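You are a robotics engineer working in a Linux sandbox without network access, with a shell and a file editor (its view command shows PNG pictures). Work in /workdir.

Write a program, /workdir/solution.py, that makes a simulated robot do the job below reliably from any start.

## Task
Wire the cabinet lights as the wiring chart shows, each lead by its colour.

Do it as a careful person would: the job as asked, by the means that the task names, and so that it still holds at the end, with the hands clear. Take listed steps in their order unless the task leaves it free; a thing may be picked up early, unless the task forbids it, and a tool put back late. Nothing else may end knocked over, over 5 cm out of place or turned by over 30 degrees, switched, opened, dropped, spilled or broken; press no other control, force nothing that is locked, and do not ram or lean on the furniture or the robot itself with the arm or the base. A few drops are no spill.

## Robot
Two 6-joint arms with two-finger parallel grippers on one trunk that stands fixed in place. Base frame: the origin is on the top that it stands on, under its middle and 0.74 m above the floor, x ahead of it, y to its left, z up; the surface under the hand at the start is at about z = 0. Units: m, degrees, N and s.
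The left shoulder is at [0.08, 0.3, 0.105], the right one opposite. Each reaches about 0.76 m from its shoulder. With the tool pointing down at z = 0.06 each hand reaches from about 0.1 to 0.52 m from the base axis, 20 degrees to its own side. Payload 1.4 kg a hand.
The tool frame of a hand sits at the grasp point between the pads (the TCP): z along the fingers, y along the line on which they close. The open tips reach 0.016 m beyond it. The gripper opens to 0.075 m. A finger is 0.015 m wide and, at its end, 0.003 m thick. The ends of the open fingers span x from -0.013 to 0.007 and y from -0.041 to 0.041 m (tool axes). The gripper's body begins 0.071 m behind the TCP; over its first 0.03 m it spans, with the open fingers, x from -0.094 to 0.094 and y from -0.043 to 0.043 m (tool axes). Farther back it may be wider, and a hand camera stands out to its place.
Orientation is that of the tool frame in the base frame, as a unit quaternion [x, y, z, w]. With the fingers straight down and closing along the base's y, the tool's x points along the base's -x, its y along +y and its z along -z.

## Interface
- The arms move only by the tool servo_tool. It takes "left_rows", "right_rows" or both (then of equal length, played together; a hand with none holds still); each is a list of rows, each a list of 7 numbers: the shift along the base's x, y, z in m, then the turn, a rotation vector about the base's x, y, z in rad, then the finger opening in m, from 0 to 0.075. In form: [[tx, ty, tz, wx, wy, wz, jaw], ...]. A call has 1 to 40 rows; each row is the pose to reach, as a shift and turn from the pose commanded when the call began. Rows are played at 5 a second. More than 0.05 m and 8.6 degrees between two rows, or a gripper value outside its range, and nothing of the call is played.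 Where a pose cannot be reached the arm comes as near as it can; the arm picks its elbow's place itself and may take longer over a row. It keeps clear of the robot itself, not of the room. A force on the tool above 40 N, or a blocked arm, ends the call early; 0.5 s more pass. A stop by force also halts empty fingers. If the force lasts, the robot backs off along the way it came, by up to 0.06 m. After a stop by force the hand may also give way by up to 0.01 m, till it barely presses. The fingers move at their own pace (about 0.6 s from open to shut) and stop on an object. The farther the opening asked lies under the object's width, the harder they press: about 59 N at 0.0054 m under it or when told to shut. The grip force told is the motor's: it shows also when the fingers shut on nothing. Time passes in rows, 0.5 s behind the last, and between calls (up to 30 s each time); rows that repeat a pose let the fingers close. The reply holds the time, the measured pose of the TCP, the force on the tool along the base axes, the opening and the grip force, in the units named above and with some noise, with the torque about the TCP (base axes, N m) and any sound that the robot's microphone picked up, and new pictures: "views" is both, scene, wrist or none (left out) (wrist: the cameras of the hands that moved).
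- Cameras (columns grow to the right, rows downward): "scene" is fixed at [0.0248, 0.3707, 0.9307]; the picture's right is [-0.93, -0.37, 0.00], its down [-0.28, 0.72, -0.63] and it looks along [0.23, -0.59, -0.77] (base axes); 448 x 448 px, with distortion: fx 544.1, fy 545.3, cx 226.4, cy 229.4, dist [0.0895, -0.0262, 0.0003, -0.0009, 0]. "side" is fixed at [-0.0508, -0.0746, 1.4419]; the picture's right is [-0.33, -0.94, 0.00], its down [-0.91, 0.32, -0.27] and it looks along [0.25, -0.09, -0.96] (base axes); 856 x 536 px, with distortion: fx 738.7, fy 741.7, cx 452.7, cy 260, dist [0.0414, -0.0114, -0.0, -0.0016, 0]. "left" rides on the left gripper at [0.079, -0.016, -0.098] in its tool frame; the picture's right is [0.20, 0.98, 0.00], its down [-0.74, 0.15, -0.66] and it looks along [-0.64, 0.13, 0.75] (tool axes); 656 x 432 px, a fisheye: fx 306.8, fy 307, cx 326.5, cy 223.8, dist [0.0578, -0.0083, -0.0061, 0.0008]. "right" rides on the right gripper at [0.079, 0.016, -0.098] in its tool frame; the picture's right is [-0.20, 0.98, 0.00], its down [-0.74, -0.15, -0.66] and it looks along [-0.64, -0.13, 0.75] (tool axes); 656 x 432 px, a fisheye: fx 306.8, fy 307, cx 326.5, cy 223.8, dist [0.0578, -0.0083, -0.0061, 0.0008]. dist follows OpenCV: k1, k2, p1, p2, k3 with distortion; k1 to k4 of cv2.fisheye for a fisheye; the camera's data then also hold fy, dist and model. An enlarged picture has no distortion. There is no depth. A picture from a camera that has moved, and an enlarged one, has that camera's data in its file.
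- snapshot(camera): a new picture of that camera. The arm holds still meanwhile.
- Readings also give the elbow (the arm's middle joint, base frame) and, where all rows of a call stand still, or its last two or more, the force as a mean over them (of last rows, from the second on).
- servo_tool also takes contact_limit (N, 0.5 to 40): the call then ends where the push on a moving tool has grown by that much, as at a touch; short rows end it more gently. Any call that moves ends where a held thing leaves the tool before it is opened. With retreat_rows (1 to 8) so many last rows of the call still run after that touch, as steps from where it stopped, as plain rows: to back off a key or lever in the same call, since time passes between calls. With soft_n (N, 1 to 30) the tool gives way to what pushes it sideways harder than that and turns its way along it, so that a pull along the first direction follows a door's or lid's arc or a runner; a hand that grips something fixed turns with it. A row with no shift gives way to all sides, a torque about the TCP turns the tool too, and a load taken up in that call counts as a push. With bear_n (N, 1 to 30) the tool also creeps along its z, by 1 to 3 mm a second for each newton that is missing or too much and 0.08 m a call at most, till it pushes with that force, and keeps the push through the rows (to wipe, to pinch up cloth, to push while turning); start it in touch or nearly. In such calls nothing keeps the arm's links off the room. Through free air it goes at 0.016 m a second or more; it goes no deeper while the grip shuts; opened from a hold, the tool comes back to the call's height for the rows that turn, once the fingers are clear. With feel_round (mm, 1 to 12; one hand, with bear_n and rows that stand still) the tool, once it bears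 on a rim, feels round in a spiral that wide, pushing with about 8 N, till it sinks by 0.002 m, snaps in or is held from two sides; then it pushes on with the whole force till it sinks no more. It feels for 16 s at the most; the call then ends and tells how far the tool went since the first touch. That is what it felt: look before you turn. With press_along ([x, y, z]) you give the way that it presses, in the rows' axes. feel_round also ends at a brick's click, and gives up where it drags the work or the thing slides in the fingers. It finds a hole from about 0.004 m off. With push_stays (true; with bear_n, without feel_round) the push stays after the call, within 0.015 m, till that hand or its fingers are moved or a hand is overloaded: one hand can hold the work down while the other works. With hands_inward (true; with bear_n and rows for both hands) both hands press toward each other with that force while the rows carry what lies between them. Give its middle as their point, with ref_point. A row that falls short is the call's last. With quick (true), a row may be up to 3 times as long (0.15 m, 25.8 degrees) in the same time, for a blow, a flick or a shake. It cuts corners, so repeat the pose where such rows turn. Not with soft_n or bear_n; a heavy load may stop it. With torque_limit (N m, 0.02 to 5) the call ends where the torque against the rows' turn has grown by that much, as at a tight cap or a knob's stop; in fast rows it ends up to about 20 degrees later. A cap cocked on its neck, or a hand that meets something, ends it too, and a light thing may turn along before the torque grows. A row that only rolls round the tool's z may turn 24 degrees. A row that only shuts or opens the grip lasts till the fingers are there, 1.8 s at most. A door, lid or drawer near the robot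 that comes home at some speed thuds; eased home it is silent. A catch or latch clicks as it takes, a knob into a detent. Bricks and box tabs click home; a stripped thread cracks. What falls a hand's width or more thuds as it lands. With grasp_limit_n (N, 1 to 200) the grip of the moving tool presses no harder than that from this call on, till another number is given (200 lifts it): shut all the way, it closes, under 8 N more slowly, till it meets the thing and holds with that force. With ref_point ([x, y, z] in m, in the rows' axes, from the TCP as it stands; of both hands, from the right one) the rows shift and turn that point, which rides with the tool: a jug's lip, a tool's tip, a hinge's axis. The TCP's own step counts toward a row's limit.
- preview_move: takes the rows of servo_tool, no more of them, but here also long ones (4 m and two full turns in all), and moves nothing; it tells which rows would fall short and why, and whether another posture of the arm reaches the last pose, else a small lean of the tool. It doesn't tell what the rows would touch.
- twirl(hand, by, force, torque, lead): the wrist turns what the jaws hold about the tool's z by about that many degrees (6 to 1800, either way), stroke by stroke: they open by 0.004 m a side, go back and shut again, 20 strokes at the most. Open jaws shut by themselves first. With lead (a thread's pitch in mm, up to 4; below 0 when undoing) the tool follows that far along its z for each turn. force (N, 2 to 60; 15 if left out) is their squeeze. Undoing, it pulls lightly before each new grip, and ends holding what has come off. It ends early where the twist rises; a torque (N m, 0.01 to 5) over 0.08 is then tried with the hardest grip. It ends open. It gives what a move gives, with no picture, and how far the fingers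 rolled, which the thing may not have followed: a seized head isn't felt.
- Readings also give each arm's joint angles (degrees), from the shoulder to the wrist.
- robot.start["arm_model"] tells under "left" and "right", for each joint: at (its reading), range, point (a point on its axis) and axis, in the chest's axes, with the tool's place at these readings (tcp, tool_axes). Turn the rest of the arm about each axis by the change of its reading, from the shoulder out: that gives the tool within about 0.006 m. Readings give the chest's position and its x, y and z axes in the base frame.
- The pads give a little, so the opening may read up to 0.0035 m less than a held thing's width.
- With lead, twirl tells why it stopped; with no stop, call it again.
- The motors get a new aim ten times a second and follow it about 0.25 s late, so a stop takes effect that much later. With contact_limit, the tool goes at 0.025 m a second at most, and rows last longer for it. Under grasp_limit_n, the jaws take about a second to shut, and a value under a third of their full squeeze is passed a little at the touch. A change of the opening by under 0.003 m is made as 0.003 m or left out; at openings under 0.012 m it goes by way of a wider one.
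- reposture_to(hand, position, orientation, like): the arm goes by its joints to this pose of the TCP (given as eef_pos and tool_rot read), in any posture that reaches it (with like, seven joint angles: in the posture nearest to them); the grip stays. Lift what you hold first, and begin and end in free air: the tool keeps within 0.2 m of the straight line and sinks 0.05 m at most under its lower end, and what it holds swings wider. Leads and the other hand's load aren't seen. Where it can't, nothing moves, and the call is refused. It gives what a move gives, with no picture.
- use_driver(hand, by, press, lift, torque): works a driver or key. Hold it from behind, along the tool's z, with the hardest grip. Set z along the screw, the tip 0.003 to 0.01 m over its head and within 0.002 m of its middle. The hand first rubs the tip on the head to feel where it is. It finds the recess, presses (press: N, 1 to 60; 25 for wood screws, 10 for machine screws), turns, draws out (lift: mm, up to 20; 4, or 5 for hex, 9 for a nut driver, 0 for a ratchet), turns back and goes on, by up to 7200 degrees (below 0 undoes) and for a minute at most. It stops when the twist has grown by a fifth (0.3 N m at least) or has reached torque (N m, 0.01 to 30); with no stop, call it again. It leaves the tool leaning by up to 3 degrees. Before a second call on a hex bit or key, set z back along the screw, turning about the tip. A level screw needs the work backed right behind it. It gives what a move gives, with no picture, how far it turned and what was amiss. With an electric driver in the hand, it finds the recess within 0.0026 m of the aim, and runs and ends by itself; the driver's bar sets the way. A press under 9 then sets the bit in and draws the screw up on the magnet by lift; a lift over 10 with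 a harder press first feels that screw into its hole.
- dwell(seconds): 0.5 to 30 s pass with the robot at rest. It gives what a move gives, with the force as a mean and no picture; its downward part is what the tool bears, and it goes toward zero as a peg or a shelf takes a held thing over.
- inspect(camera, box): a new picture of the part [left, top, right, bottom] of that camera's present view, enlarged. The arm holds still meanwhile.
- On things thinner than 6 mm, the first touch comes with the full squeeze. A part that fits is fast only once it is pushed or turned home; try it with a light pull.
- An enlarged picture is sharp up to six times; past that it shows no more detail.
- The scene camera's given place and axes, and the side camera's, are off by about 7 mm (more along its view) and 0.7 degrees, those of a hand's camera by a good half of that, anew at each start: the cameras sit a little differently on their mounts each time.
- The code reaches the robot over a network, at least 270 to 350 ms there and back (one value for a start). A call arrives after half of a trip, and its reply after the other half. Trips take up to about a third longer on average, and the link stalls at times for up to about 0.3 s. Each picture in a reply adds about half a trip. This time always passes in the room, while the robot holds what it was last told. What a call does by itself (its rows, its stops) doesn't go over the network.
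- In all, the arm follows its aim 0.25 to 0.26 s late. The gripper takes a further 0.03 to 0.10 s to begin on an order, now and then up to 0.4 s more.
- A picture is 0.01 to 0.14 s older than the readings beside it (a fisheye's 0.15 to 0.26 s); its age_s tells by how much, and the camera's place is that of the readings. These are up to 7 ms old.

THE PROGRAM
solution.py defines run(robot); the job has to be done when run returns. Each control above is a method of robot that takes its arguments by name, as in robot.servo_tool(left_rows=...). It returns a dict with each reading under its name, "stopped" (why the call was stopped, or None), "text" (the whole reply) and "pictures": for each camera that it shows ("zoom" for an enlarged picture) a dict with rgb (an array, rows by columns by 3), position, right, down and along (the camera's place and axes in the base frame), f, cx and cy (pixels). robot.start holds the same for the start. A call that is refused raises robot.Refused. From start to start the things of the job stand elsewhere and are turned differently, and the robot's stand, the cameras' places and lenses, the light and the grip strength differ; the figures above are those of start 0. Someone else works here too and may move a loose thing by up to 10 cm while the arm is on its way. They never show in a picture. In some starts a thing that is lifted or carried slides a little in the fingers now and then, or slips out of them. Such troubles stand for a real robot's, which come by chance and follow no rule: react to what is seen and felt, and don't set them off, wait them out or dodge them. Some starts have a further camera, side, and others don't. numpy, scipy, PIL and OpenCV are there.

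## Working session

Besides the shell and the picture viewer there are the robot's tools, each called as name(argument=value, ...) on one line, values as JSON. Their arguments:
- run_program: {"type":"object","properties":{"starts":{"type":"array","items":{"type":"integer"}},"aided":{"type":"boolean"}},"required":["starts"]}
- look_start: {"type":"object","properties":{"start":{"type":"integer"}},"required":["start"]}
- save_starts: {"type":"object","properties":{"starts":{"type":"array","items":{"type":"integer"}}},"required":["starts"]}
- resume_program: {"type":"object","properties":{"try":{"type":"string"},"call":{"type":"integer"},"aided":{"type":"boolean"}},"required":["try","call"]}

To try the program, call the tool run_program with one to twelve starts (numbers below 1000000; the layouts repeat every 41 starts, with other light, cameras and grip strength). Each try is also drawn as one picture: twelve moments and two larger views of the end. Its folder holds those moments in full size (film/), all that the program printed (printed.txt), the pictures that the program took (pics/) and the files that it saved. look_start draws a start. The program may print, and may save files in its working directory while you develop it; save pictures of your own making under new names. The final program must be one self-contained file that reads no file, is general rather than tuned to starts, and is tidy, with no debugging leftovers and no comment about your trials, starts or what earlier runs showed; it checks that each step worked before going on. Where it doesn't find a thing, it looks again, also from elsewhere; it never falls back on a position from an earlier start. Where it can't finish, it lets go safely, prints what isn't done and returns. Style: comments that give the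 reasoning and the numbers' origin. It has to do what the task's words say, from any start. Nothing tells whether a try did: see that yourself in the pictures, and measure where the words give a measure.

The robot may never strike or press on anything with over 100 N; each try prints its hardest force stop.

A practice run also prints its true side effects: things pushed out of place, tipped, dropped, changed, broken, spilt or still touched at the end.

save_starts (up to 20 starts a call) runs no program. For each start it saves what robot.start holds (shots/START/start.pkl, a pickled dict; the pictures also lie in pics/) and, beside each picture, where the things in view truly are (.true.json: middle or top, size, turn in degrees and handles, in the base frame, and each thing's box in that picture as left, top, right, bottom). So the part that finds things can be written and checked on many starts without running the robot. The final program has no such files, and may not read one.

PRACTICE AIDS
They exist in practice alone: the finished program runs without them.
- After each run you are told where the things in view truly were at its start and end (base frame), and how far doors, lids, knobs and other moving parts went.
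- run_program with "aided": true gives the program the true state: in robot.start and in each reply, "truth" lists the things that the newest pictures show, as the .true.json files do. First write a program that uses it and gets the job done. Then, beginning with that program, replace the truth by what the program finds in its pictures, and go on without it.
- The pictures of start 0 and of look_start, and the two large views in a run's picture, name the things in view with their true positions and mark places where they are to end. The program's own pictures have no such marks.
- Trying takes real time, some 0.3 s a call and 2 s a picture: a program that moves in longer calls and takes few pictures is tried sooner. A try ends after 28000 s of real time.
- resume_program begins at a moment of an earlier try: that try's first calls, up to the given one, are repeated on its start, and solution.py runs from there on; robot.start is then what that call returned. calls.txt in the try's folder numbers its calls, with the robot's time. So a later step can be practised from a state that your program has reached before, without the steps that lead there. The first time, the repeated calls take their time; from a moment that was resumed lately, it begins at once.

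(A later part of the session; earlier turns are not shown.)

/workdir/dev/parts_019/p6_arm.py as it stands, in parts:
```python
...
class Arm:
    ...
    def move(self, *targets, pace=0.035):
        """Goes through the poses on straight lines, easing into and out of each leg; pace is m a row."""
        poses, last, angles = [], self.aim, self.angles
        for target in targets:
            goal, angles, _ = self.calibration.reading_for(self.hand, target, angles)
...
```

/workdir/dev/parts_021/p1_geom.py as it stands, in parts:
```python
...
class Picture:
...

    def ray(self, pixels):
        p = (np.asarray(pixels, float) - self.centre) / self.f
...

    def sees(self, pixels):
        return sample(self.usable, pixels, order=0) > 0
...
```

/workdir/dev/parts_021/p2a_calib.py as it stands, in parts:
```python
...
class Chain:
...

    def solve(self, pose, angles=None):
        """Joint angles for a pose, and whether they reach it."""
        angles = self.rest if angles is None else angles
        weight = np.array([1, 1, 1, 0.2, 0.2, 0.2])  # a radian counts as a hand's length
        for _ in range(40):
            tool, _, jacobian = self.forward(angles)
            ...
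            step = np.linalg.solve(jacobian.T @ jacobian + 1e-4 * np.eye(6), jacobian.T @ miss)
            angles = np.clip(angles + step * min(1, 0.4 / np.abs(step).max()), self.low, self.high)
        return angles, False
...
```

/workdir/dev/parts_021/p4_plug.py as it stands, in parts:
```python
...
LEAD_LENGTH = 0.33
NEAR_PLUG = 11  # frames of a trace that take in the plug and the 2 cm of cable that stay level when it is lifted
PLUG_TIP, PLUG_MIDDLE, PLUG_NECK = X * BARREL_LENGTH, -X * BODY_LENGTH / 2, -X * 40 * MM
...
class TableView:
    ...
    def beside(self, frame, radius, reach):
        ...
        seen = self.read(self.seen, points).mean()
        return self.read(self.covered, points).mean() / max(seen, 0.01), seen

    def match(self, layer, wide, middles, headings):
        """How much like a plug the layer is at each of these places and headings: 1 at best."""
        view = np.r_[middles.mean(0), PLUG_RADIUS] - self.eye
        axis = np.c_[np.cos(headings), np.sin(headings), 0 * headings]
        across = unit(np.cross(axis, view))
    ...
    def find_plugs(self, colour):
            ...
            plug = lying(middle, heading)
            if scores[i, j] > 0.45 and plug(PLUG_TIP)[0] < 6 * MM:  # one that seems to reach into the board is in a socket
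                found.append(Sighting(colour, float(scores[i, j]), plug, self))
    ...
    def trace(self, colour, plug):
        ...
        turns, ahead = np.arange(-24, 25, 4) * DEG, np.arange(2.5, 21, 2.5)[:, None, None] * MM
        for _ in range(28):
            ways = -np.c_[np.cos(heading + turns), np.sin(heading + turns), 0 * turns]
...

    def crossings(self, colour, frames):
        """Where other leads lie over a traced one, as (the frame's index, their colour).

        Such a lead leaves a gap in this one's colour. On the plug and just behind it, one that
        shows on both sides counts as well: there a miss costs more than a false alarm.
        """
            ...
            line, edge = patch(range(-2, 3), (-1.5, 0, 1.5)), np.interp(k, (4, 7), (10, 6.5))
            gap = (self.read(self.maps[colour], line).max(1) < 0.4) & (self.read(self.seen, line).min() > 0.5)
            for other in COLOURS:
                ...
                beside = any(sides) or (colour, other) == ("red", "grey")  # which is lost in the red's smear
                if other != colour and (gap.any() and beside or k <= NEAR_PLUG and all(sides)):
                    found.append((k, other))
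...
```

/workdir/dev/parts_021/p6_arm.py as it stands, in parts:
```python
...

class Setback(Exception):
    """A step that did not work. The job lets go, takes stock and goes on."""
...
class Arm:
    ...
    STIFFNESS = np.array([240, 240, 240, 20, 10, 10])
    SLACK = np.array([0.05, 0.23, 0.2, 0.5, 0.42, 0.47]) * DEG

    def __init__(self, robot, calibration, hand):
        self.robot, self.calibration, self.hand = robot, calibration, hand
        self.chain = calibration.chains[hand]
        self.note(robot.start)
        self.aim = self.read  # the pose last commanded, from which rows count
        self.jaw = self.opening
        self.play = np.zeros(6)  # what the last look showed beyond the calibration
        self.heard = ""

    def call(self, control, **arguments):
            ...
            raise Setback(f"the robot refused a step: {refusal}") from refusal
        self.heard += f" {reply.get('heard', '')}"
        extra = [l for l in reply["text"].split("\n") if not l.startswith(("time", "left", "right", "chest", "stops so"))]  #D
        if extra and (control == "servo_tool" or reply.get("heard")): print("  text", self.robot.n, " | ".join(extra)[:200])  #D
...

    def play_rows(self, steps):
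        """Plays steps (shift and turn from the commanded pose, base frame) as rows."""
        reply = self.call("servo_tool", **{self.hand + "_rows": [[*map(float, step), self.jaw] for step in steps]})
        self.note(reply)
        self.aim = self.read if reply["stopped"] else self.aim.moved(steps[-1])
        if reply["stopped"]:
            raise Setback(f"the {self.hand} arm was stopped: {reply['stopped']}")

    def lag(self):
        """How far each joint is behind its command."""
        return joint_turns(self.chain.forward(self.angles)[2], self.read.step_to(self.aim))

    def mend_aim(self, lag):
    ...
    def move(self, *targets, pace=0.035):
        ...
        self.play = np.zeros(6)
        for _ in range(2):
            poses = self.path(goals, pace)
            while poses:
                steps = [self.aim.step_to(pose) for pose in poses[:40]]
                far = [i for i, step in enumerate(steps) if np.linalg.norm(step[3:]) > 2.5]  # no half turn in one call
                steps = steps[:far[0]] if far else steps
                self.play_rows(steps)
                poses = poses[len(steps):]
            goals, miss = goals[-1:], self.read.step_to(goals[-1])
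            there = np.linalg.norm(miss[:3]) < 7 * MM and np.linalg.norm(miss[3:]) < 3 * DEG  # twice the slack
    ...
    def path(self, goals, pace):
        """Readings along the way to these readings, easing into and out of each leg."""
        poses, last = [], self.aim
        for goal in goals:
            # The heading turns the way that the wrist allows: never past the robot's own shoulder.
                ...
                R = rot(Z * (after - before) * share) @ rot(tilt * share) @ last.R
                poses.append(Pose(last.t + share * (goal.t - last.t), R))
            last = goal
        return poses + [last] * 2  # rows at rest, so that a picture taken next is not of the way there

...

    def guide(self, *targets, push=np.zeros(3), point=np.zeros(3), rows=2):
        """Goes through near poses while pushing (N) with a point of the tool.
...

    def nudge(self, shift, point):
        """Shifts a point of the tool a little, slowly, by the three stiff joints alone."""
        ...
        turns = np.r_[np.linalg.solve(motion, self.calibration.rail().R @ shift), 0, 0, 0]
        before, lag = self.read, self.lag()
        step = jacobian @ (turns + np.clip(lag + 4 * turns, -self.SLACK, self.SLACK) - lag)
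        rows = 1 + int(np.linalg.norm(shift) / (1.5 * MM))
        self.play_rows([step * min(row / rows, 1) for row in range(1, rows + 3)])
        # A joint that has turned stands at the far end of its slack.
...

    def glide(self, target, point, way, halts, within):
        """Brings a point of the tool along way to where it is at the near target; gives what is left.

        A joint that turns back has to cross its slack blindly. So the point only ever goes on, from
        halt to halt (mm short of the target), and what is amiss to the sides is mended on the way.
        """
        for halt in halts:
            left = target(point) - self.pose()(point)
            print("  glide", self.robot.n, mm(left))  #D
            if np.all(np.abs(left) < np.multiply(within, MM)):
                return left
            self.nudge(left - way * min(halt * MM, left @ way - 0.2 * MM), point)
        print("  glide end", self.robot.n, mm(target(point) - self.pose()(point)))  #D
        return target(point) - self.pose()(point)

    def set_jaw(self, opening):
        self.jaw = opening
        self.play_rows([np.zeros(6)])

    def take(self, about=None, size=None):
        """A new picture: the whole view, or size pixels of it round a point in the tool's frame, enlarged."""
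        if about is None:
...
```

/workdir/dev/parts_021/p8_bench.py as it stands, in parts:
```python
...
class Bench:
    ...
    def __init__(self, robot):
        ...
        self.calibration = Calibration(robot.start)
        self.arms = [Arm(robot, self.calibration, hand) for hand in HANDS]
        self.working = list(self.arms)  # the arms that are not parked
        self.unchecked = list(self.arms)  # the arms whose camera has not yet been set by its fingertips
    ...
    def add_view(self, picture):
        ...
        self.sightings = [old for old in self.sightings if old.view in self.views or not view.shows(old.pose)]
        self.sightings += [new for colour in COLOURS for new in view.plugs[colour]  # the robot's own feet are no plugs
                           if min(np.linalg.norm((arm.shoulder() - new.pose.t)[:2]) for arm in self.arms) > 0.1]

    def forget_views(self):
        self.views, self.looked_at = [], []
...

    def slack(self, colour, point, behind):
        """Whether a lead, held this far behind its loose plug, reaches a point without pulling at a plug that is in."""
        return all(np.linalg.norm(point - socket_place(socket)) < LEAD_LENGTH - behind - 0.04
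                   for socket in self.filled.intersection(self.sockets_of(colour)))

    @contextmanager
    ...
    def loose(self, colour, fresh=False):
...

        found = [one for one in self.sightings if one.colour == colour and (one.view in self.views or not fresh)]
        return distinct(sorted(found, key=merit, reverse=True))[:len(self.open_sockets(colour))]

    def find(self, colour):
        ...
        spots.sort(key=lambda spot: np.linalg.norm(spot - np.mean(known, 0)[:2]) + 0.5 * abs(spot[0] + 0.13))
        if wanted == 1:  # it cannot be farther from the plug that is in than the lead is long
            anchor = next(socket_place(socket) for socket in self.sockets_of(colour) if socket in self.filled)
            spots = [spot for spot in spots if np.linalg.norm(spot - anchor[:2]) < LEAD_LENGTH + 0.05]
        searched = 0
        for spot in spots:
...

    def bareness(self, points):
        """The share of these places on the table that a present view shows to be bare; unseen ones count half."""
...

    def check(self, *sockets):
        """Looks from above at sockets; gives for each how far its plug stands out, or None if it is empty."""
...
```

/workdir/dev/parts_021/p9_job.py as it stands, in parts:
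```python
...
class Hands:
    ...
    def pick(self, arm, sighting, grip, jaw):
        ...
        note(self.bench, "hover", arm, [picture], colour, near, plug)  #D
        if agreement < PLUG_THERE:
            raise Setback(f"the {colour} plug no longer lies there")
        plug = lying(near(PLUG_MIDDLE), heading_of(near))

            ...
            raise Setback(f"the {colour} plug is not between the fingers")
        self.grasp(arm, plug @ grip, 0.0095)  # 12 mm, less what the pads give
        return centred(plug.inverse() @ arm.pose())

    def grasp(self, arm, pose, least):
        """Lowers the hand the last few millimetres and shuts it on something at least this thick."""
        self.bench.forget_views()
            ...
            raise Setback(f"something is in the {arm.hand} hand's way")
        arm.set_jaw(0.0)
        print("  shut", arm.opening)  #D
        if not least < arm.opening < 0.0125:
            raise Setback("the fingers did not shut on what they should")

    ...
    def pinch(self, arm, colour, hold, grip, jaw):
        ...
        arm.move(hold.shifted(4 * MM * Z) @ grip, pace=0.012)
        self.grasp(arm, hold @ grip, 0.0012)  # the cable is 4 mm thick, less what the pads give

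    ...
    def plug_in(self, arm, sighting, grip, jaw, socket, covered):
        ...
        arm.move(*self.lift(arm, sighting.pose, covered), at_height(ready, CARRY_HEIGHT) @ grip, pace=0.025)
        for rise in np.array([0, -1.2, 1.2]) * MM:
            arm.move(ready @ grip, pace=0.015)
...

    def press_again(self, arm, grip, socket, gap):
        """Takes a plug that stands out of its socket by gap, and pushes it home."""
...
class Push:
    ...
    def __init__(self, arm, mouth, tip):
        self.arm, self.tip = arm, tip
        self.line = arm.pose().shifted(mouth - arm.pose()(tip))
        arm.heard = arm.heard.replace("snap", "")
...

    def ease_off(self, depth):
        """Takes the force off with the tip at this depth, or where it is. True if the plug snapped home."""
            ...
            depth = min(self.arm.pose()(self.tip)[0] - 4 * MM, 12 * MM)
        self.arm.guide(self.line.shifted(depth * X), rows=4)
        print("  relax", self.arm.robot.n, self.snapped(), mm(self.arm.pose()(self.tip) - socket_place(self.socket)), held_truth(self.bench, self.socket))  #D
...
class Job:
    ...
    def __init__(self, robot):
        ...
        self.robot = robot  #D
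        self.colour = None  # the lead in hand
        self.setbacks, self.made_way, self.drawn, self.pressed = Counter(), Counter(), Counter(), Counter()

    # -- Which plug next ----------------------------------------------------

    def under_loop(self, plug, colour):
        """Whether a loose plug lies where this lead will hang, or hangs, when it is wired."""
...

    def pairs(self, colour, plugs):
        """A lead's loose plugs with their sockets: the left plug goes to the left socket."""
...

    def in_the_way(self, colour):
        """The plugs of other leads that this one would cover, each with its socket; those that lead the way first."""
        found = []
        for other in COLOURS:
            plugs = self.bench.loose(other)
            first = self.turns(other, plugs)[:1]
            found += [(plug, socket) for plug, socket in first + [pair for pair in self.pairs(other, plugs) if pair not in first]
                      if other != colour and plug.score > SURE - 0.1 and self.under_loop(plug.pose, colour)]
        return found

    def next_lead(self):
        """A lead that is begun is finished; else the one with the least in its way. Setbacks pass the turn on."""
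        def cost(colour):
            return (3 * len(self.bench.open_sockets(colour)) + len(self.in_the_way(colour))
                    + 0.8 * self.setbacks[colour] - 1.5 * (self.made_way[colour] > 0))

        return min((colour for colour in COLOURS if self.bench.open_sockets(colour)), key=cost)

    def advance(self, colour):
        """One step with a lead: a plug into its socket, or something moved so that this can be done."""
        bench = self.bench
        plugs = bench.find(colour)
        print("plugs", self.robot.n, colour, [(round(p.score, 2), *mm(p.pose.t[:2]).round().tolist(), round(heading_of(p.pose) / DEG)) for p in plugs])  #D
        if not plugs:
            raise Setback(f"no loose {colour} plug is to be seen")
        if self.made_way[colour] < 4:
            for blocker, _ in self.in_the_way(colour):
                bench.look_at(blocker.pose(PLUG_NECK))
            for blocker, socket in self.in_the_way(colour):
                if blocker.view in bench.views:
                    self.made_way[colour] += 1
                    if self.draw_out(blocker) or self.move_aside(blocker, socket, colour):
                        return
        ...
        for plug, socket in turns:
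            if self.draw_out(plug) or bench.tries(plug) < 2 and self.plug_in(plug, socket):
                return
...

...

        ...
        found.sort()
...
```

```bash
cd /workdir && cat > dev/edit1.py <<'E'
import sys; sys.path.insert(0,'dev')
from sub import sub
sub('parts/p1_geom.py',[(("    def ray(self, pixels):","    def sees(self"),"")])
sub('parts/p2a_calib.py',[
('''    def solve(self, pose, angles=None):
        """Joint angles for a pose, and whether they reach it."""''','''    def solve(self, pose, angles=None, spare=0.0):
        """Joint angles for a pose, that far from their stops, and whether they reach it."""'''),
("0.4 / np.abs(step).max()), self.low, self.high)","0.4 / np.abs(step).max()), self.low + spare, self.high - spare)")])
sub('parts/p4_plug.py',[
('''        return self.read(self.covered, points).mean() / max(seen, 0.01), seen
''','''        return self.read(self.covered, points).mean() / max(seen, 0.01), seen

    def shares(self, frame, xs, ys):
        """The share of each colour in a patch (mm) of a frame."""
        return {colour: self.read(layer, frame(zone(xs, ys))).mean() for colour, layer in self.maps.items()}
'''),
("for _ in range(28):","for _ in range(40):"),
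("if scores[i, j] > 0.45 and plug(PLUG_TIP)[0] < 6 * MM:  # one that seems to reach into the board is in a socket",
 "if scores[i, j] > 0.45 and plug(PLUG_TIP)[0] < 6 * MM:  # else it reaches into the board: a socket has it"),
])
sub('parts/p6_arm.py',[
('''    SLACK = np.array([0.05, 0.23, 0.2, 0.5, 0.42, 0.47]) * DEG

    def __init__(self, robot, calibration, hand):
        self.robot, self.calibration, self.hand = robot, calibration, hand
''','''    SLACK = np.array([0.05, 0.23, 0.2, 0.5, 0.42, 0.47]) * DEG
    DEAD = np.array([0.05, 0.36, 0.08]) * DEG  # what the stiff joints lose of a small step when they turn back

    def __init__(self, robot, calibration, hand, sounds):
        self.robot, self.calibration, self.hand = robot, calibration, hand
        self.sounds = sounds  # counts of what has been heard, kept for both arms together
'''),
('''        self.jaw = self.opening
        self.play = np.zeros(6)  # what the last look showed beyond the calibration
        self.heard = ""
''','''        self.jaw, self.squeeze = self.opening, FULL_SQUEEZE
        self.play = np.zeros(6)  # what the last look showed beyond the calibration
'''),
('''        self.heard += f" {reply.get('heard', '')}"
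''','''        self.sounds.update({word: str(reply.get("heard")).count(word) for word in ("snap", "pop")})
'''),
('''("time", "left", "right", "chest", "stops so"))]''','''("time", "left_", "right_", "left j", "right j", "chest", "stops so"))]'''),
(("    def play_rows(self, steps):","    def lag(self)"),'''    def play_rows(self, steps):
        """Plays steps (shift and turn from the commanded pose, base frame) as rows. False if one fell short."""
        reply = self.call("servo_tool", grasp_limit_n=self.squeeze,
                          **{self.hand + "_rows": [[*map(float, step), self.jaw] for step in steps]})
        self.note(reply)
        short = "out of reach" in reply["text"]
        self.aim = self.read if reply["stopped"] or short else self.aim.moved(steps[-1])
        if reply["stopped"]:
            raise Setback(f"the {self.hand} arm was {reply['stopped']}")
        return not short

'''),
(("        for _ in range(2):\n            poses = self.path","            goals, miss ="),'''        for _ in range(2):
            poses = self.path(goals, pace)
            while poses:
                steps = [self.aim.step_to(pose) for pose in poses[:40]]
                far = [i for i, step in enumerate(steps) if np.linalg.norm(step[3:]) > 2.5]  # no half turn in one call
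                steps = steps[:far[0]] if far else steps
                poses = poses[len(steps):] if self.play_rows(steps) else []
'''),
('''        poses, last = [], self.aim
''','''        poses, last, angles = [], self.aim, self.angles
'''),
('''                poses.append(Pose(last.t + share * (goal.t - last.t), R))
            last = goal
''','''                pose = Pose(last.t + share * (goal.t - last.t), R)
                angles, reached = self.chain.solve(pose, angles, spare=1.5 * DEG)
                poses.append(pose if reached else Pose(pose.t, self.chain.forward(angles)[0].R))  # leans as it must
            last = goal
'''),
(("        before, lag = self.read, self.lag()","        rows = 1 +"),'''        before, lag = self.read, self.lag()
        turns[:3] += np.clip(3 * turns[:3], -self.DEAD, self.DEAD) * (turns[:3] * lag[:3] < 0)
        step = jacobian @ turns
'''),
(("    def glide(self","    def take(self"),'''    def glide(self, target, point, way, halts, within):
        """Brings a point of the tool along way to where it is at the near target; gives what is left.

        A joint that turns back has to cross its slack blindly. So the point only ever goes on, from
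        halt to halt (mm short of the target), and what is amiss to the sides is mended on the way.
        Each step scatters by some 0.7 mm, so what counts as near (mm) grows with the steps taken.
        """
        for steps, halt in enumerate(halts):
            left = target(point) - self.pose()(point)
            print("  glide", self.robot.n, mm(left))  #D
            if np.all(np.abs(left) < (np.array(within) + 0.08 * steps) * MM):
                return left
            self.nudge(left - way * min(halt * MM, left @ way - 0.2 * MM), point)
        print("  glide end", self.robot.n, mm(target(point) - self.pose()(point)))  #D
        return target(point) - self.pose()(point)

    def set_jaw(self, opening, squeeze=FULL_SQUEEZE):
        self.jaw, self.squeeze = opening, squeeze
        self.play_rows([np.zeros(6)])

'''),
('''class Setback(Exception):''','''FULL_SQUEEZE = 200  # N, which lifts the limit
LIGHT_SQUEEZE = 10  # holds a lead, but lets it slide before it pulls a plug out, and wedges nothing


class Setback(Exception):'''),
])
sub('parts/p8_bench.py',[
('''        self.arms = [Arm(robot, self.calibration, hand) for hand in HANDS]
''','''        self.sounds = Counter()
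        self.arms = [Arm(robot, self.calibration, hand, self.sounds) for hand in HANDS]
'''),
(("        self.sightings += [new for","    def forget_views"),'''        self.sightings += [new for colour in COLOURS for new in view.plugs[colour] if self.on_mat(new.pose.t)]

    def on_mat(self, point):
        """Whether a plug can lie there: the mat ends 18 cm beyond the board's ends, and the robot stands on it."""
        return (abs(point[1]) < BOARD_END * MM + 0.13
                and min(np.linalg.norm((arm.shoulder() - point)[:2]) for arm in self.arms) > 0.1)

'''),
('''    def slack(self, colour, point, behind):
        """Whether a lead, held this far behind its loose plug, reaches a point without pulling at a plug that is in."""
        return all(np.linalg.norm(point - socket_place(socket)) < LEAD_LENGTH - behind - 0.04
                   for socket in self.filled.intersection(self.sockets_of(colour)))
''','''    def latched(self):
        """How many plugs are home by their sounds: one snaps as it latches, and pops if it is pulled out."""
        return self.sounds["snap"] - self.sounds["pop"]

    def tether(self, colour, point):
        """How far a point is from the socket in which a lead's one plug sits; 0 if none does."""
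        return max([np.linalg.norm(point - socket_place(socket))
                    for socket in self.filled.intersection(self.sockets_of(colour))], default=0)
'''),
('''        found = [one for one in self.sightings if one.colour == colour and (one.view in self.views or not fresh)]
''','''        found = [one for one in self.sightings if one.colour == colour and (one.view in self.views or not fresh)
                 and self.tether(colour, one.pose.t) < LEAD_LENGTH + 0.06]
'''),
(("        if wanted == 1:  # it cannot","        searched = 0"),'''        spots = [spot for spot in spots if self.tether(colour, np.r_[spot, 0]) < LEAD_LENGTH + 0.06]
'''),
('''    def bareness(self''','''    def company(self, colour, frame):
        """The other leads that touch a cable at a frame or lie within a finger's breadth, in the steepest view of it."""
        view = min(self.views, key=lambda view: view.slant(frame.t) - 9 * view.read(view.seen, frame.t[None])[0])
        shares = view.shares(frame, range(-10, 11, 2), range(-14, 15))
        # A cable along the patch covers 0.15 of it; a grey haze lies round all colours.
        return [other for other in COLOURS if other != colour and shares[other] > (0.1 if other == "grey" else 0.04)]

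    def bareness(self'''),
])
sub('parts/p9_job.py',[
('''        if agreement < PLUG_THERE:
            raise Setback(f"the {colour} plug no longer lies there")
        plug = lying''','''        shares = TableView(picture).shares(near, range(-23, -2, 2), range(-3, 4))
        if agreement < PLUG_THERE or max(shares.values()) > shares[colour] + 0.4:
            print("  shares", shares)  #D
            raise Setback(f"the {colour} plug no longer lies there")
        plug = lying'''),
('''        self.grasp(arm, plug @ grip, 0.0095)  # 12 mm, less what the pads give
''','''        self.grasp(arm, plug @ grip, PLUG_RADIUS)
        arm.set_jaw(0.0)
        print("  squeezed", arm.opening)  #D
'''),
('''    def grasp(self, arm, pose, least):
        """Lowers the hand the last few millimetres and shuts it on something at least this thick."""''','''    def grasp(self, arm, pose, radius):
        """Lowers the hand the last few millimetres and shuts it lightly on a round thing, or on a plug."""'''),
("        arm.set_jaw(0.0)\n        print(\"  shut\"","        arm.set_jaw(0.0, LIGHT_SQUEEZE)\n        print(\"  shut\""),
('''        if not least < arm.opening < 0.0125:
''','''        if not max(2 * radius - 3.5 * MM, 0.3 * MM) < arm.opening < 2 * PLUG_RADIUS + 1.2 * MM:  # the pads give up to 3.5 mm
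'''),
("self.grasp(arm, hold @ grip, 0.0012)  # the cable is 4 mm thick, less what the pads give","self.grasp(arm, hold @ grip, CABLE_RADIUS)"),
(("        for rise in np.array([0, -1.2","    def press_again"),'''        for offset in np.array([0 * Z, -Z, Z, Y, -Y]) * 1.2 * MM:  # in case the pictures mislead alike each time
            arm.move(ready @ grip, pace=0.015)
            grip = self.look_in_hand(arm, sighting.colour, grip, socket)
            if self.insert(arm, grip, socket, offset):
                return self.let_go(arm)
        raise Setback(f"the {sighting.colour} plug does not go into {socket}")

    def insert(self, arm, grip, socket, offset):
        """Pushes a held plug into a socket. True if it snapped home; otherwise it is drawn out again."""
        tip = grip.inverse()(PLUG_TIP)
        line = seated(socket, BARREL_LENGTH).shifted(offset) @ grip  # the hand with the tip at the unit's face
        arm.move(line.shifted(-8 * MM * X), pace=0.015)
        pictures = [arm.take(), arm.take(tip, 220)]
        if not arm.locate(*pictures):
            raise Setback("the rail is not to be seen")
        note(self.bench, "near", arm, pictures, self.bench.wiring[socket], arm.pose() @ grip.inverse())  #D
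        # The socket's mouth takes a tip that is up to 1.5 mm off.
        left = arm.glide(line.shifted(-1.5 * MM * X), tip, X, (3, 1.5, 0.7, 0.3, 0, 0, 0), (1.5, 0.55, 0.55))
        if np.linalg.norm(left) > 3.5 * MM:
            return False
        arm.nudge((left[0] + 3.5 * MM) * X, tip)  # into the mouth before any force, which would shift it sideways
        print("  mouth", self.robot.n, mm(arm.pose()(tip) - socket_place(socket)))  #D
        push = Push(arm, line(tip), tip)
        push.socket, push.bench = socket, self.bench  #D
        try:
            if push.enters():
                push.home()
        except Setback as setback:
            print(f"A push at {socket} broke off: {setback}.")
        return push.ease_off(None if push.snapped() else -8 * MM)

'''),
('''        self.grasp(arm, plug @ grip, 0.0095)
        push = ''','''        self.grasp(arm, plug @ grip, PLUG_RADIUS)
        arm.set_jaw(0.0)
        push = '''),
(("        self.arm, self.tip = arm, tip\n","    def ease_off"),'''        self.arm, self.mouth, self.tip = arm, mouth, tip
        self.line = arm.pose().shifted(mouth - arm.pose()(tip))
        self.snaps = arm.sounds["snap"]

    def __call__(self, force, rise=0.0):
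        """Pushes with this force (N), aiming the tip that far (mm) above the axis."""
        depth = max(self.arm.pose()(self.tip)[0], 0) + 1 * MM
        self.arm.guide(self.line.shifted(depth * X + rise * MM * Z), push=force * X, point=self.tip)
        print("  push", self.arm.robot.n, force, rise, mm(self.arm.pose()(self.tip) - socket_place(self.socket)), dg(self.line.step_to(self.arm.pose())[3:]), held_truth(self.bench, self.socket))  #D

    def snapped(self):
        return self.arm.sounds["snap"] > self.snaps

    def enters(self):
        """Whether a light push takes the tip in: it then goes 6 mm deep, and otherwise slides off on the face."""
        self(5)
        self(11)
        true = self.arm.pose_under_load()(self.tip) - self.mouth
        print("  load", self.arm.robot.n, mm(true), mm(true + self.mouth - self.arm.pose()(self.tip)))  #D
        return self.snapped() or true[0] > 3.5 * MM and np.linalg.norm(true[1:]) < 3.5 * MM

    def home(self):
        """It snaps at 15 to 24 N, but only if it is straight. One that has tipped is rocked back, then the other way."""
        for force in (16, 20, 23):
            if not self.snapped():
                self(force)
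        back = np.sign(self.mouth[2] - self.arm.pose()(self.tip)[2])
        for force, rise in ((20, 3), (23, 6), (20, -3), (23, -6)):
            if not self.snapped():
                self(force, rise * back)

'''),
("self.arm.guide(self.line.shifted(depth * X), rows=4)","self.arm.guide(self.line.shifted(depth * X), rows=4)"),
(("    def under_loop(self","    def pairs(self"),'''    def side_of(self, point, colour):
        """Where a point is from the loop that this lead makes when it is wired."""
        left, right = (socket_place(socket)[1] for socket in self.bench.sockets_of(colour))
        return ("behind" if point[0] < -0.175 else "left" if point[1] > left + 0.03 else
                "right" if point[1] < right - 0.03 else "under")

    def partner(self, sighting):
        """Where the other end of a lead is, loose or in its socket; as a list, since it may be unknown."""
        bench, colour = self.bench, sighting.colour
        return ([one.pose(PLUG_MIDDLE) for one in bench.loose(colour) if not overlap(one.pose, sighting.pose)]
                + [socket_place(socket) for socket in bench.filled.intersection(bench.sockets_of(colour))])[:1]

    def beyond(self, point, socket, colour):
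        """Whether the wired loop of this lead would lie on a point, or between it and a socket."""
        return self.side_of(point, colour) not in ("behind", self.side_of(socket_place(socket), colour))

'''),
(("    def in_the_way(self","    def advance(self"),'''    def in_the_way(self, colour):
        """The plugs of other leads that this one would trap, each with its socket; those that lead the way first.

        A plug is trapped under the loop, or beyond it while its cable runs through underneath.
        """
        found = []
        for other in COLOURS:
            plugs = self.bench.loose(other) if other != colour else []
            first = self.turns(other, plugs)[:1]
            for plug, socket in first + [pair for pair in self.pairs(other, plugs) if pair not in first]:
                sides = [self.side_of(point, colour) for point in [plug.pose(PLUG_MIDDLE)] + self.partner(plug)]
                if (plug.score > SURE - 0.1 and self.beyond(plug.pose(PLUG_MIDDLE), socket, colour)
                        and (sides[0] == "under" or sides[-1] not in (sides[0], "behind"))):
                    found.append((plug, socket))
        return found

    def lies_under(self, colour):
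        """Whether another loose lead lies across this one, and would be dragged along with it."""
        return any(self.bench.open_sockets(other) for plug in self.bench.loose(colour)
                   for _, other in plug.view.crossings(colour, plug.view.trace(colour, plug.pose), wary=False))

    def next_lead(self):
        """A lead that is begun is finished; else one on top, with the least in its way. Setbacks pass the turn on."""
        def cost(colour):
            return (5 * len(self.bench.open_sockets(colour)) + len(self.in_the_way(colour)) + 2.2 * self.lies_under(colour)
                    + 1.2 * self.setbacks[colour] - 2.5 * (self.made_way[colour] > 0))

        print("  costs", [(colour, len(self.in_the_way(colour)), self.lies_under(colour)) for colour in COLOURS if self.bench.open_sockets(colour)])  #D
        return min((colour for colour in COLOURS if self.bench.open_sockets(colour)), key=cost)

'''),
("if self.draw_out(blocker) or","if self.draw_out(blocker, socket) or"),
("if self.draw_out(plug) or","if self.draw_out(plug, socket) or"),
(("            if not self.sits(socket):","    # -- Out of the way"),'''            if bench.check(socket)[socket] is None:
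                raise Setback(f"the {sighting.colour} plug has not stayed in {socket}")
            return True
        return False

    def take_stock(self):
        """Looks at every socket, and pushes home a plug that stands out. True if they all sit."""
        bench, gaps = self.bench, {}
        for colour in dict.fromkeys(bench.wiring.values()):
            gaps.update(bench.check(*bench.sockets_of(colour)))
        # A latched plug measures within 1.5 mm, or 3 mm if its cable pulls; one that is not latched, 2 to 5 mm.
        limit = 1.5 * MM if bench.latched() < len(bench.filled) else 4 * MM
        self.proud = sorted((socket for socket in bench.filled if gaps[socket] > limit), key=gaps.get, reverse=True)
        for socket in self.proud:
            for arm, grip in self.ways_in(seated(socket, gaps[socket]), socket) if self.pressed[socket] < 2 else ():
                self.pressed[socket] += 1
                bench.use(arm)
                print("press again", self.robot.n, socket, mm(gaps[socket]))  #D
                self.hands.press_again(arm, grip, socket, gaps[socket])
                return self.take_stock()
        bench.sounds["pop"] += bench.latched() - len(bench.filled)  # what is seen settles the count
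        return len(bench.filled) == len(SOCKETS)

'''),
('''            found += [(max(bench.clutter(frames[k], radius, jaw), CLEAN / 2) + 0.0025 * k + 0.01 * (jaw != JAWS[0]), k, jaw)
                      for jaw in JAWS]
''','''            company = bench.company(sighting.colour, frames[k])
            if all(bench.open_sockets(other) for other in company):  # a wired lead must not be caught with it
                found += [(max(bench.clutter(frames[k], radius, jaw), CLEAN / 2) + 0.1 * len(company)
                           + 0.0025 * (k - first) + 0.01 * (jaw != JAWS[0]), k, jaw) for jaw in JAWS]
'''),
(("    def draw_out(self","        print(\"  crossed\""),'''    def draw_out(self, sighting, socket):
        """Pulls a plug out by its cable from under another lead. False if none lies on it, or it cannot be done.

        Lifted as it lies, it would take a loose lead along, or hook a wired one and pull its plugs out.
        """
        bench, colour, view = self.bench, sighting.colour, sighting.view
        frames = view.trace(colour, sighting.pose)
        crossed = [k for k, other in view.crossings(colour, frames[:40])
                   if (k <= NEAR_PLUG if bench.open_sockets(other) else
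                       k < ON_PLUG or self.beyond(sighting.pose(PLUG_MIDDLE), socket, other))]
        if not crossed or self.drawn[colour] >= 3:
            return False
        last = max(crossed)
        length = 5 * MM * last + 0.03  # till the tip is 2 cm past that lead
'''),
("radius = PLUG_RADIUS if k < 8 else","radius = PLUG_RADIUS if k < ON_PLUG else"),
("if (bench.slack(colour, end.t, 5 * MM * k) and self.can_stand","if (bench.tether(colour, end.t) < LEAD_LENGTH - 5 * MM * k - 0.02 and self.can_stand"),
(("        target, partner = socket_place","    def move_aside"),'''        target, mate = socket_place(socket), next(other for other in bench.sockets_of(colour) if other != socket)
        order, partner = np.sign(target[1] - socket_place(mate)[1]), self.partner(sighting)
        loops = [other for other in COLOURS if other == keep_off or not bench.open_sockets(other)]
        room = zone(range(-44, 21, 4), range(-22, 23, 4))
        found = []
        for x in (-0.05, -0.08, -0.11, -0.14, -0.2):
            for y in np.arange(max(min(plug.t[1], target[1]) - 0.18, -0.5), min(max(plug.t[1], target[1]) + 0.18, 0.5), 0.02):
                sides = [[self.side_of(point, other) for point in [(x, y)] + partner] for other in loops]
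                # Not under a loop, nor across it from the other end; and the two ends stay in their order.
                fault = (sum(both[0] == "under" or set(both) == {"left", "right"} for both in sides)
                         + 0.3 * any(order * (y - point[1]) < 0.04 for point in partner))
                for heading in np.array([0, -25, 25, -50, 50, -75, 75]) * DEG:
                    place = lying((x, y), heading)
                    if not (overlap(place, plug) and abs(wrap(heading - heading_of(plug))) < 20 * DEG
                            or any(under_plug(place(PLUG_SHAPE), other) for other in bench.filled)
                            or bench.tether(colour, place.t) > LEAD_LENGTH - 0.08):
                        found.append((fault + 2 * (1 - bench.bareness(place(room))) + 0.06 * abs(heading)
                                      + 0.8 * np.linalg.norm(place.t - plug.t) + 0.6 * np.linalg.norm(place.t - target), place))
        return [place for _, place in sorted(found, key=lambda pair: pair[0])]

'''),
('''        for arm, k, grip, jaw in self.holds(sighting, frames[:22], 2):
''','''        wired = [k for k, other in sighting.view.crossings(colour, frames, wary=False) if not bench.open_sockets(other)]
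        for arm, k, grip, jaw in self.holds(sighting, frames[:min([k for k in wired if k > 3] + [22])], 2):
'''),
(("        if len(bench.filled) == len(SOCKETS) or any","        self.colour = self.next_lead()"),'''        if (len(bench.filled) == len(SOCKETS) or len(bench.filled) != bench.latched()) and self.take_stock():
            return True
'''),
('''        self.colour = None  # the lead in hand
''','''        self.colour = None  # the lead in hand
        self.proud = []  # the sockets whose plugs stood out at the last look
'''),
(("        print(\"All four leads",None),'''        undone = [socket for socket in SOCKETS if socket not in bench.filled or socket in self.proud]
        print("All four leads are wired as the chart shows." if done and not undone else
              f"Not done: {', '.join(undone) or 'the last check'}.")
'''),
])
sub('parts/p4_plug.py',[
("NEAR_PLUG = 11  # frames of a trace that take in the plug and the 2 cm of cable that stay level when it is lifted",
 "ON_PLUG, NEAR_PLUG = 8, 11  # frames of a trace: along the plug, and on to where the cable sags when it is lifted"),
("def crossings(self, colour, frames):","def crossings(self, colour, frames, wary=True):"),
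('''Such a lead leaves a gap in this one's colour. On the plug and just behind it, one that
        shows on both sides counts as well: there a miss costs more than a false alarm.''','''Such a lead leaves a gap in this one's colour. To the wary, one that shows on both sides
        of the plug or just behind it counts as well: there a miss costs more than a false alarm.'''),
("gap.any() and beside or k <= NEAR_PLUG and all(sides)","gap.any() and beside or wary and k <= NEAR_PLUG and all(sides)"),
])
sub('parts/p6_arm.py',[
(("    def guide(self","    def nudge("),'''    def guide(self, target, push=np.zeros(3), point=np.zeros(3), rows=2):
        """Goes to a near pose while pushing (N) with a point of the tool.

        Each joint is told to go past its goal by its slack and by what it will yield under the
        push. Pushing by a plain shift would instead bend the soft wrist back and tilt the hand.
        """
        rail = self.calibration.rail().R
        tool, _, jacobian = self.chain.forward(self.angles)
        load = jacobian.T @ np.r_[rail @ push, np.cross(tool.R @ point, rail @ push)]
        step = (self.pose().step_to(target).reshape(2, 3) @ rail.T).ravel()
        beyond = np.clip(3 * joint_turns(jacobian, step), -self.SLACK, self.SLACK) + load / self.STIFFNESS
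        end = self.aim.step_to(self.read.moved(step + jacobian @ beyond))
        rows = int(max(rows, np.linalg.norm(end[:3]) / 0.01, np.linalg.norm(end[3:]) / 0.07))
        self.play_rows([end * min(row / rows, 1) for row in range(1, rows + 3)])

''')])
E
python dev/edit1.py && bash dev/build.sh dev/full.py && python dev/names.py solution.py | grep -v "unused local"; sed -n '/def nudge/,/def glide/p' parts/p6_arm.py
```

```text
unused globals ['Replay', 'brief', 'run']
unused methods/attrs ['__call__', '__getattr__', '__init__', '__matmul__']
unknown attrs []
    def nudge(self, shift, point):
        """Shifts a point of the tool a little, slowly, by the three stiff joints alone."""
        tool, _, jacobian = self.chain.forward(self.angles)
        motion = jacobian[:3, :3] + np.cross(jacobian[3:, :3].T, tool.R @ point).T
        turns = np.r_[np.linalg.solve(motion, self.calibration.rail().R @ shift), 0, 0, 0]
        before, lag = self.read, self.lag()
        turns[:3] += np.clip(3 * turns[:3], -self.DEAD, self.DEAD) * (turns[:3] * lag[:3] < 0)
        step = jacobian @ turns
        rows = 1 + int(np.linalg.norm(shift) / (1.5 * MM))
        self.play_rows([step * min(row / rows, 1) for row in range(1, rows + 3)])
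        # A joint that has turned stands at the far end of its slack.
        turned = joint_turns(jacobian, before.step_to(self.read)) * (turns != 0)
        self.mend_aim(np.where(np.abs(turned) > 0.12 * DEG, np.sign(turned), self.lag()))

    def glide(self, target, point, way, halts, within):
```

```bash
cd /workdir/dev && cat > t46.py <<'E'
import sys,pickle,glob,io,contextlib
sys.path.insert(0,'/workdir'); import solution as S, numpy as np, time
np.set_printoptions(suppress=True,linewidth=200,precision=2)
class Dead:
    class Refused(Exception): pass
for r in sorted(glob.glob('/workdir/runs/'+sys.argv[1])):
    run=r.split('/')[-1]
    robot=S.Replay(Dead,run,40); job=S.Job(robot)
    with contextlib.redirect_stdout(io.StringIO()): job.bench.prepare()
    print(run,robot.n,{c:[S.mm(p.pose.t[:2]).round().astype(int).tolist() for p in job.bench.loose(c)] for c in S.COLOURS})
    t=time.time(); c=job.next_lead()
    for b,s in job.in_the_way(c)[:1]: print('  ->',c,'move',b.colour,S.mm(b.pose.t[:2]),[(S.mm(p.t[:2]).round().tolist(),round(S.heading_of(p)/S.DEG)) for p in job.places(b,s,c)[:2]],round(time.time()-t,1))
E
python t46.py '021_*'; python - <<'E'
from data import *
bad=0;n=0;v=[]
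for d,p in cached('021*',['hover']):
    sh=TableView(p).shares(Pose(*d['plugs'][0]),range(-23,-2,2),range(-3,4)); n+=1
    o=max(x for c,x in sh.items() if c!=d['colour']); v.append(sh[d['colour']]-o)
    if sh[d['colour']]<o+0.3: print(d['run'],d['n'],d['colour'],{k:round(float(x),2) for k,x in sh.items()})
print(n,np.percentile(v,[0,10,50]))
E
```

```text
021_start0 19 {'black': [[-122, 259], [-172, 347]], 'grey': [[-88, 124], [-60, 29]], 'red': [[-82, -148], [-76, -48]], 'white': [[-155, -252], [-210, -168]]}
  costs [('black', 2, False), ('grey', 1, True), ('red', 1, True), ('white', 2, False)]
  -> black move grey [-88.  123.6] [([-187.0, 424.0], 0), ([-187.0, 444.0], 0)] 0.7
021_start1 19 {'black': [[-123, 253], [-130, 354]], 'grey': [[-86, 74], [-35, 160]], 'red': [[-122, -65], [-174, 19]], 'white': [[-131, -223], [-99, -317]]}
  costs [('black', 2, False), ('grey', 2, False), ('red', 2, True), ('white', 1, False)]
  -> white move red [-122.4  -64.9] [([-97.0, -120.0], 0), ([-97.0, -140.0], 0)] 0.5
021_start12 20 {'black': [[-93, 363], [-111, 265]], 'grey': [[-83, 21], [-34, 108]], 'red': [[-41, -159], [-49, -59]], 'white': [[-155, -133], [-197, -224]]}
  costs [('black', 2, False), ('grey', 2, False), ('red', 0, False), ('white', 2, False)]
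021_start14 20 {'black': [[-21, 275], [-15, 176]], 'grey': [[-10, 113], [-13, 212]], 'red': [[-90, -110], [-152, -32]], 'white': [[-74, -343], [-23, -256]]}
  costs [('black', 1, True), ('grey', 1, False), ('red', 2, False), ('white', 1, False)]
  -> grey move black [-21.1 275.1] [([-68.0, 230.0], 25), ([-67.0, 224.0], 0)] 0.5
021_start16 20 {'black': [[-177, 278], [-144, 184]], 'grey': [[-87, 3], [-87, 101]], 'red': [[-66, -54], [-24, 37]], 'white': [[-57, -366], [-53, -269]]}
  costs [('black', 2, False), ('grey', 0, False), ('red', 2, True), ('white', 3, False)]
021_start25 19 {'black': [[-169, 230], [-146, 132]], 'grey': [[-74, 71], [-52, 170]], 'red': [[-44, -8], [-96, -95]], 'white': [[-10, -344], [-34, -246]]}
  costs [('black', 2, False), ('grey', 0, False), ('red', 2, False), ('white', 2, False)]
021_start5 19 {'black': [[-92, 278], [-154, 359]], 'grey': [[-51, 26], [-107, 108]], 'red': [[-47, -134], [-19, -38]], 'white': [[-25, -381], [-59, -287]]}
  costs [('black', 2, False), ('grey', 2, True), ('red', 2, True), ('white', 2, False)]
  -> black move grey [-106.8  108.4] [([-187.0, 248.0], 0), ([-187.0, 268.0], 0)] 0.6
021_start7 19 {'black': [[-56, 190], [-20, 282]], 'grey': [[-80, 18], [-95, 118]], 'red': [[-80, -125], [-62, -27]], 'white': [[-39, -190], [-7, -287]]}
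  costs [('black', 2, False), ('grey', 1, False), ('red', 2, False), ('white', 2, False)]
  -> grey move black [-20.3 282. ] [([-187.0, 404.0], 0), ([-187.0, 424.0], 0)] 0.5
74 [0.58 0.91 1.  ]
```

```bash
cd /workdir/dev && cat > t47.py <<'E'
import sys,pickle,glob,io,contextlib,cv2
sys.path.insert(0,'/workdir'); import solution as S, numpy as np
from mont import montage
class Dead:
    class Refused(Exception): pass
ims=[];lab=[]
old=S.TableView.__init__
def init(self,p): old(self,p); self.p=p; self.pp=p.pose
S.TableView.__init__=init
for r in sorted(glob.glob('/workdir/runs/'+sys.argv[1])):
    run=r.split('/')[-1]
    robot=S.Replay(Dead,run,40); job=S.Job(robot)
    with contextlib.redirect_stdout(io.StringIO()): job.bench.prepare()
    for c in S.COLOURS:
        for pl in job.bench.loose(c):
            fr=pl.view.trace(c,pl.pose); cr=pl.view.crossings(c,fr,wary=False)
            if not cr: continue
            print(run,c,len(fr),cr)
            mid=fr[cr[0][0]].t; cell=0.0005
            x=mid[0]+0.075-np.arange(300)*cell; y=mid[1]+0.075-np.arange(300)*cell
            g=np.stack(np.broadcast_arrays(x[:,None],y[None],0.006),-1); px=pl.view.p.project(g).astype(np.float32)
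            im=cv2.remap(pl.view.p.rgb,px,None,cv2.INTER_CUBIC)[...,::-1].copy()
            for k,f in enumerate(fr):
                q=f.t+0.008*f.R[:,1]; cv2.circle(im,(int((y[0]-q[1])/cell),int((x[0]-q[0])/cell)),2,(0,255,255) if k in [a for a,_ in cr] else (0,255,0),-1)
            ims.append(im); lab.append(f'{run[9:]} {c}')
cv2.imwrite('m.png',montage(ims,5,1,lab))
E
python t47.py '021_*'
```

```text
021_start0 grey 48 [(47, 'red')]
021_start0 grey 30 [(27, 'red'), (28, 'red')]
021_start0 red 25 [(21, 'grey'), (22, 'grey')]
021_start1 red 8 [(0, 'grey')]
021_start14 black 48 [(45, 'grey'), (46, 'grey')]
021_start14 black 48 [(34, 'grey'), (35, 'grey')]
021_start16 red 33 [(25, 'grey'), (26, 'grey')]
021_start5 grey 34 [(15, 'red'), (16, 'red')]
021_start5 red 39 [(18, 'grey'), (19, 'grey')]
```

View /workdir/dev/m.png

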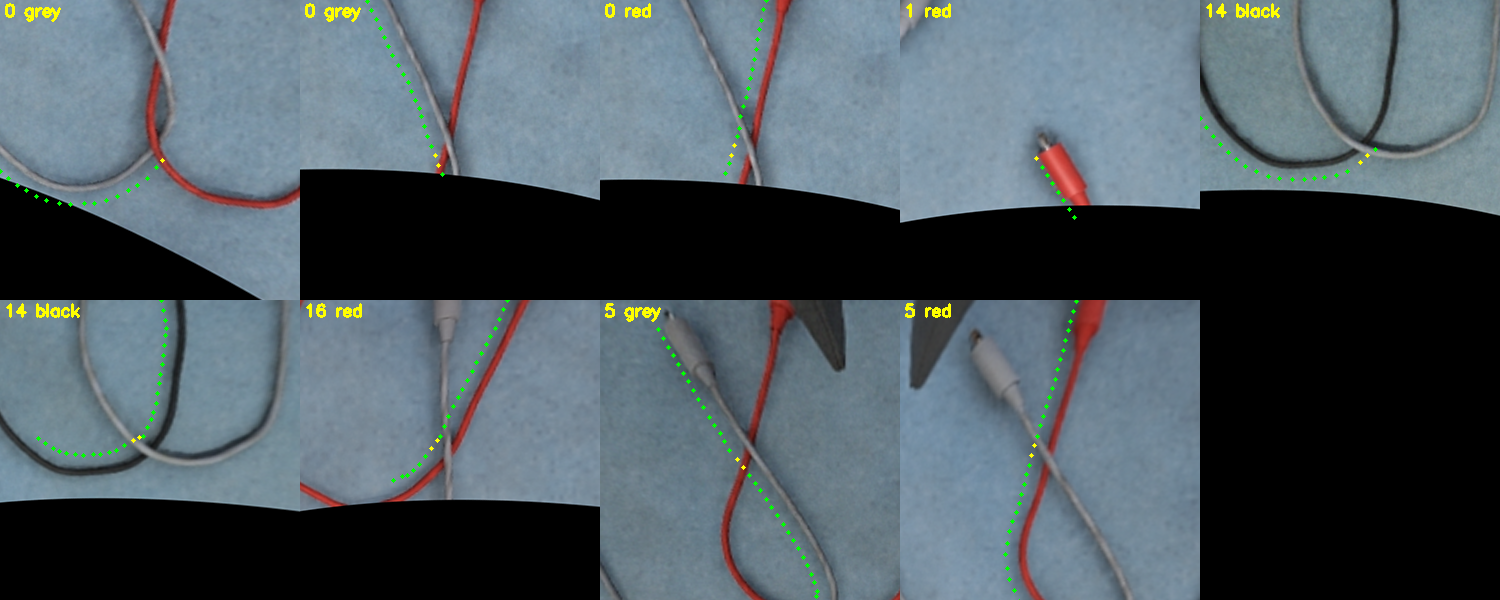

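```bash
cd /workdir && cat > dev/edit2.py <<'E'
import sys; sys.path.insert(0,'dev')
from sub import sub
sub('parts/p4_plug.py',[("& (self.read(self.seen, line).min() > 0.5)","& (self.read(self.seen, line).min() > 0.5) & (k > 0)")])
sub('parts/p8_bench.py',[(("    def bareness(self","    def check("),'''    def crowding(self, colour, points):
        """The share of these places on the table that is covered; a lead's own cable counts half, the unseen a little."""
        seen = sum(view.read(view.seen, points) for view in self.views)
        covered = sum(view.read(view.covered, points) - 0.5 * view.read(view.maps[colour], points) for view in self.views)
        return np.mean((covered + 0.001) / (seen + 0.01))

''')])
sub('parts/p9_job.py',[("fault + 2 * (1 - bench.bareness(place(room)))","fault + 2.5 * bench.crowding(colour, place(room))"),
('''                fault = (sum(both[0] == "under" or set(both) == {"left", "right"} for both in sides)
                         + 0.3 * any(order * (y - point[1]) < 0.04 for point in partner))
''','''                fault = (sum((both[0] == "under") + 0.2 * (set(both) == {"left", "right"}) for both in sides)
                         + 0.3 * any(order * (y - point[1]) < 0.04 for point in partner))
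''')])
E
python dev/edit2.py && bash dev/build.sh dev/full.py && cd dev && python t46.py '021_*' | grep -v ^021
```

```text
  costs [('black', 2, False), ('grey', 1, True), ('red', 1, True), ('white', 2, False)]
  -> black move grey [-88.  123.6] [([-187.0, 124.0], 0), ([-187.0, 144.0], 0)] 0.5
  costs [('black', 2, False), ('grey', 2, False), ('red', 2, False), ('white', 1, False)]
  -> white move red [-122.4  -64.9] [([-97.0, -120.0], 0), ([-97.0, -140.0], 0)] 0.6
  costs [('black', 2, False), ('grey', 2, False), ('red', 0, False), ('white', 2, False)]
  costs [('black', 1, True), ('grey', 1, False), ('red', 2, False), ('white', 1, False)]
  -> grey move black [-21.1 275.1] [([-187.0, 364.0], 0), ([-187.0, 384.0], 0)] 0.6
  costs [('black', 2, False), ('grey', 0, False), ('red', 2, True), ('white', 3, False)]
  costs [('black', 2, False), ('grey', 0, False), ('red', 2, False), ('white', 2, False)]
  costs [('black', 2, False), ('grey', 2, True), ('red', 2, True), ('white', 2, False)]
  -> black move grey [-106.8  108.4] [([-187.0, 248.0], 0), ([-187.0, 268.0], 0)] 0.6
  costs [('black', 2, False), ('grey', 1, False), ('red', 2, False), ('white', 2, False)]
  -> grey move black [-20.3 282. ] [([-187.0, 384.0], 0), ([-187.0, 364.0], 0)] 0.7
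```

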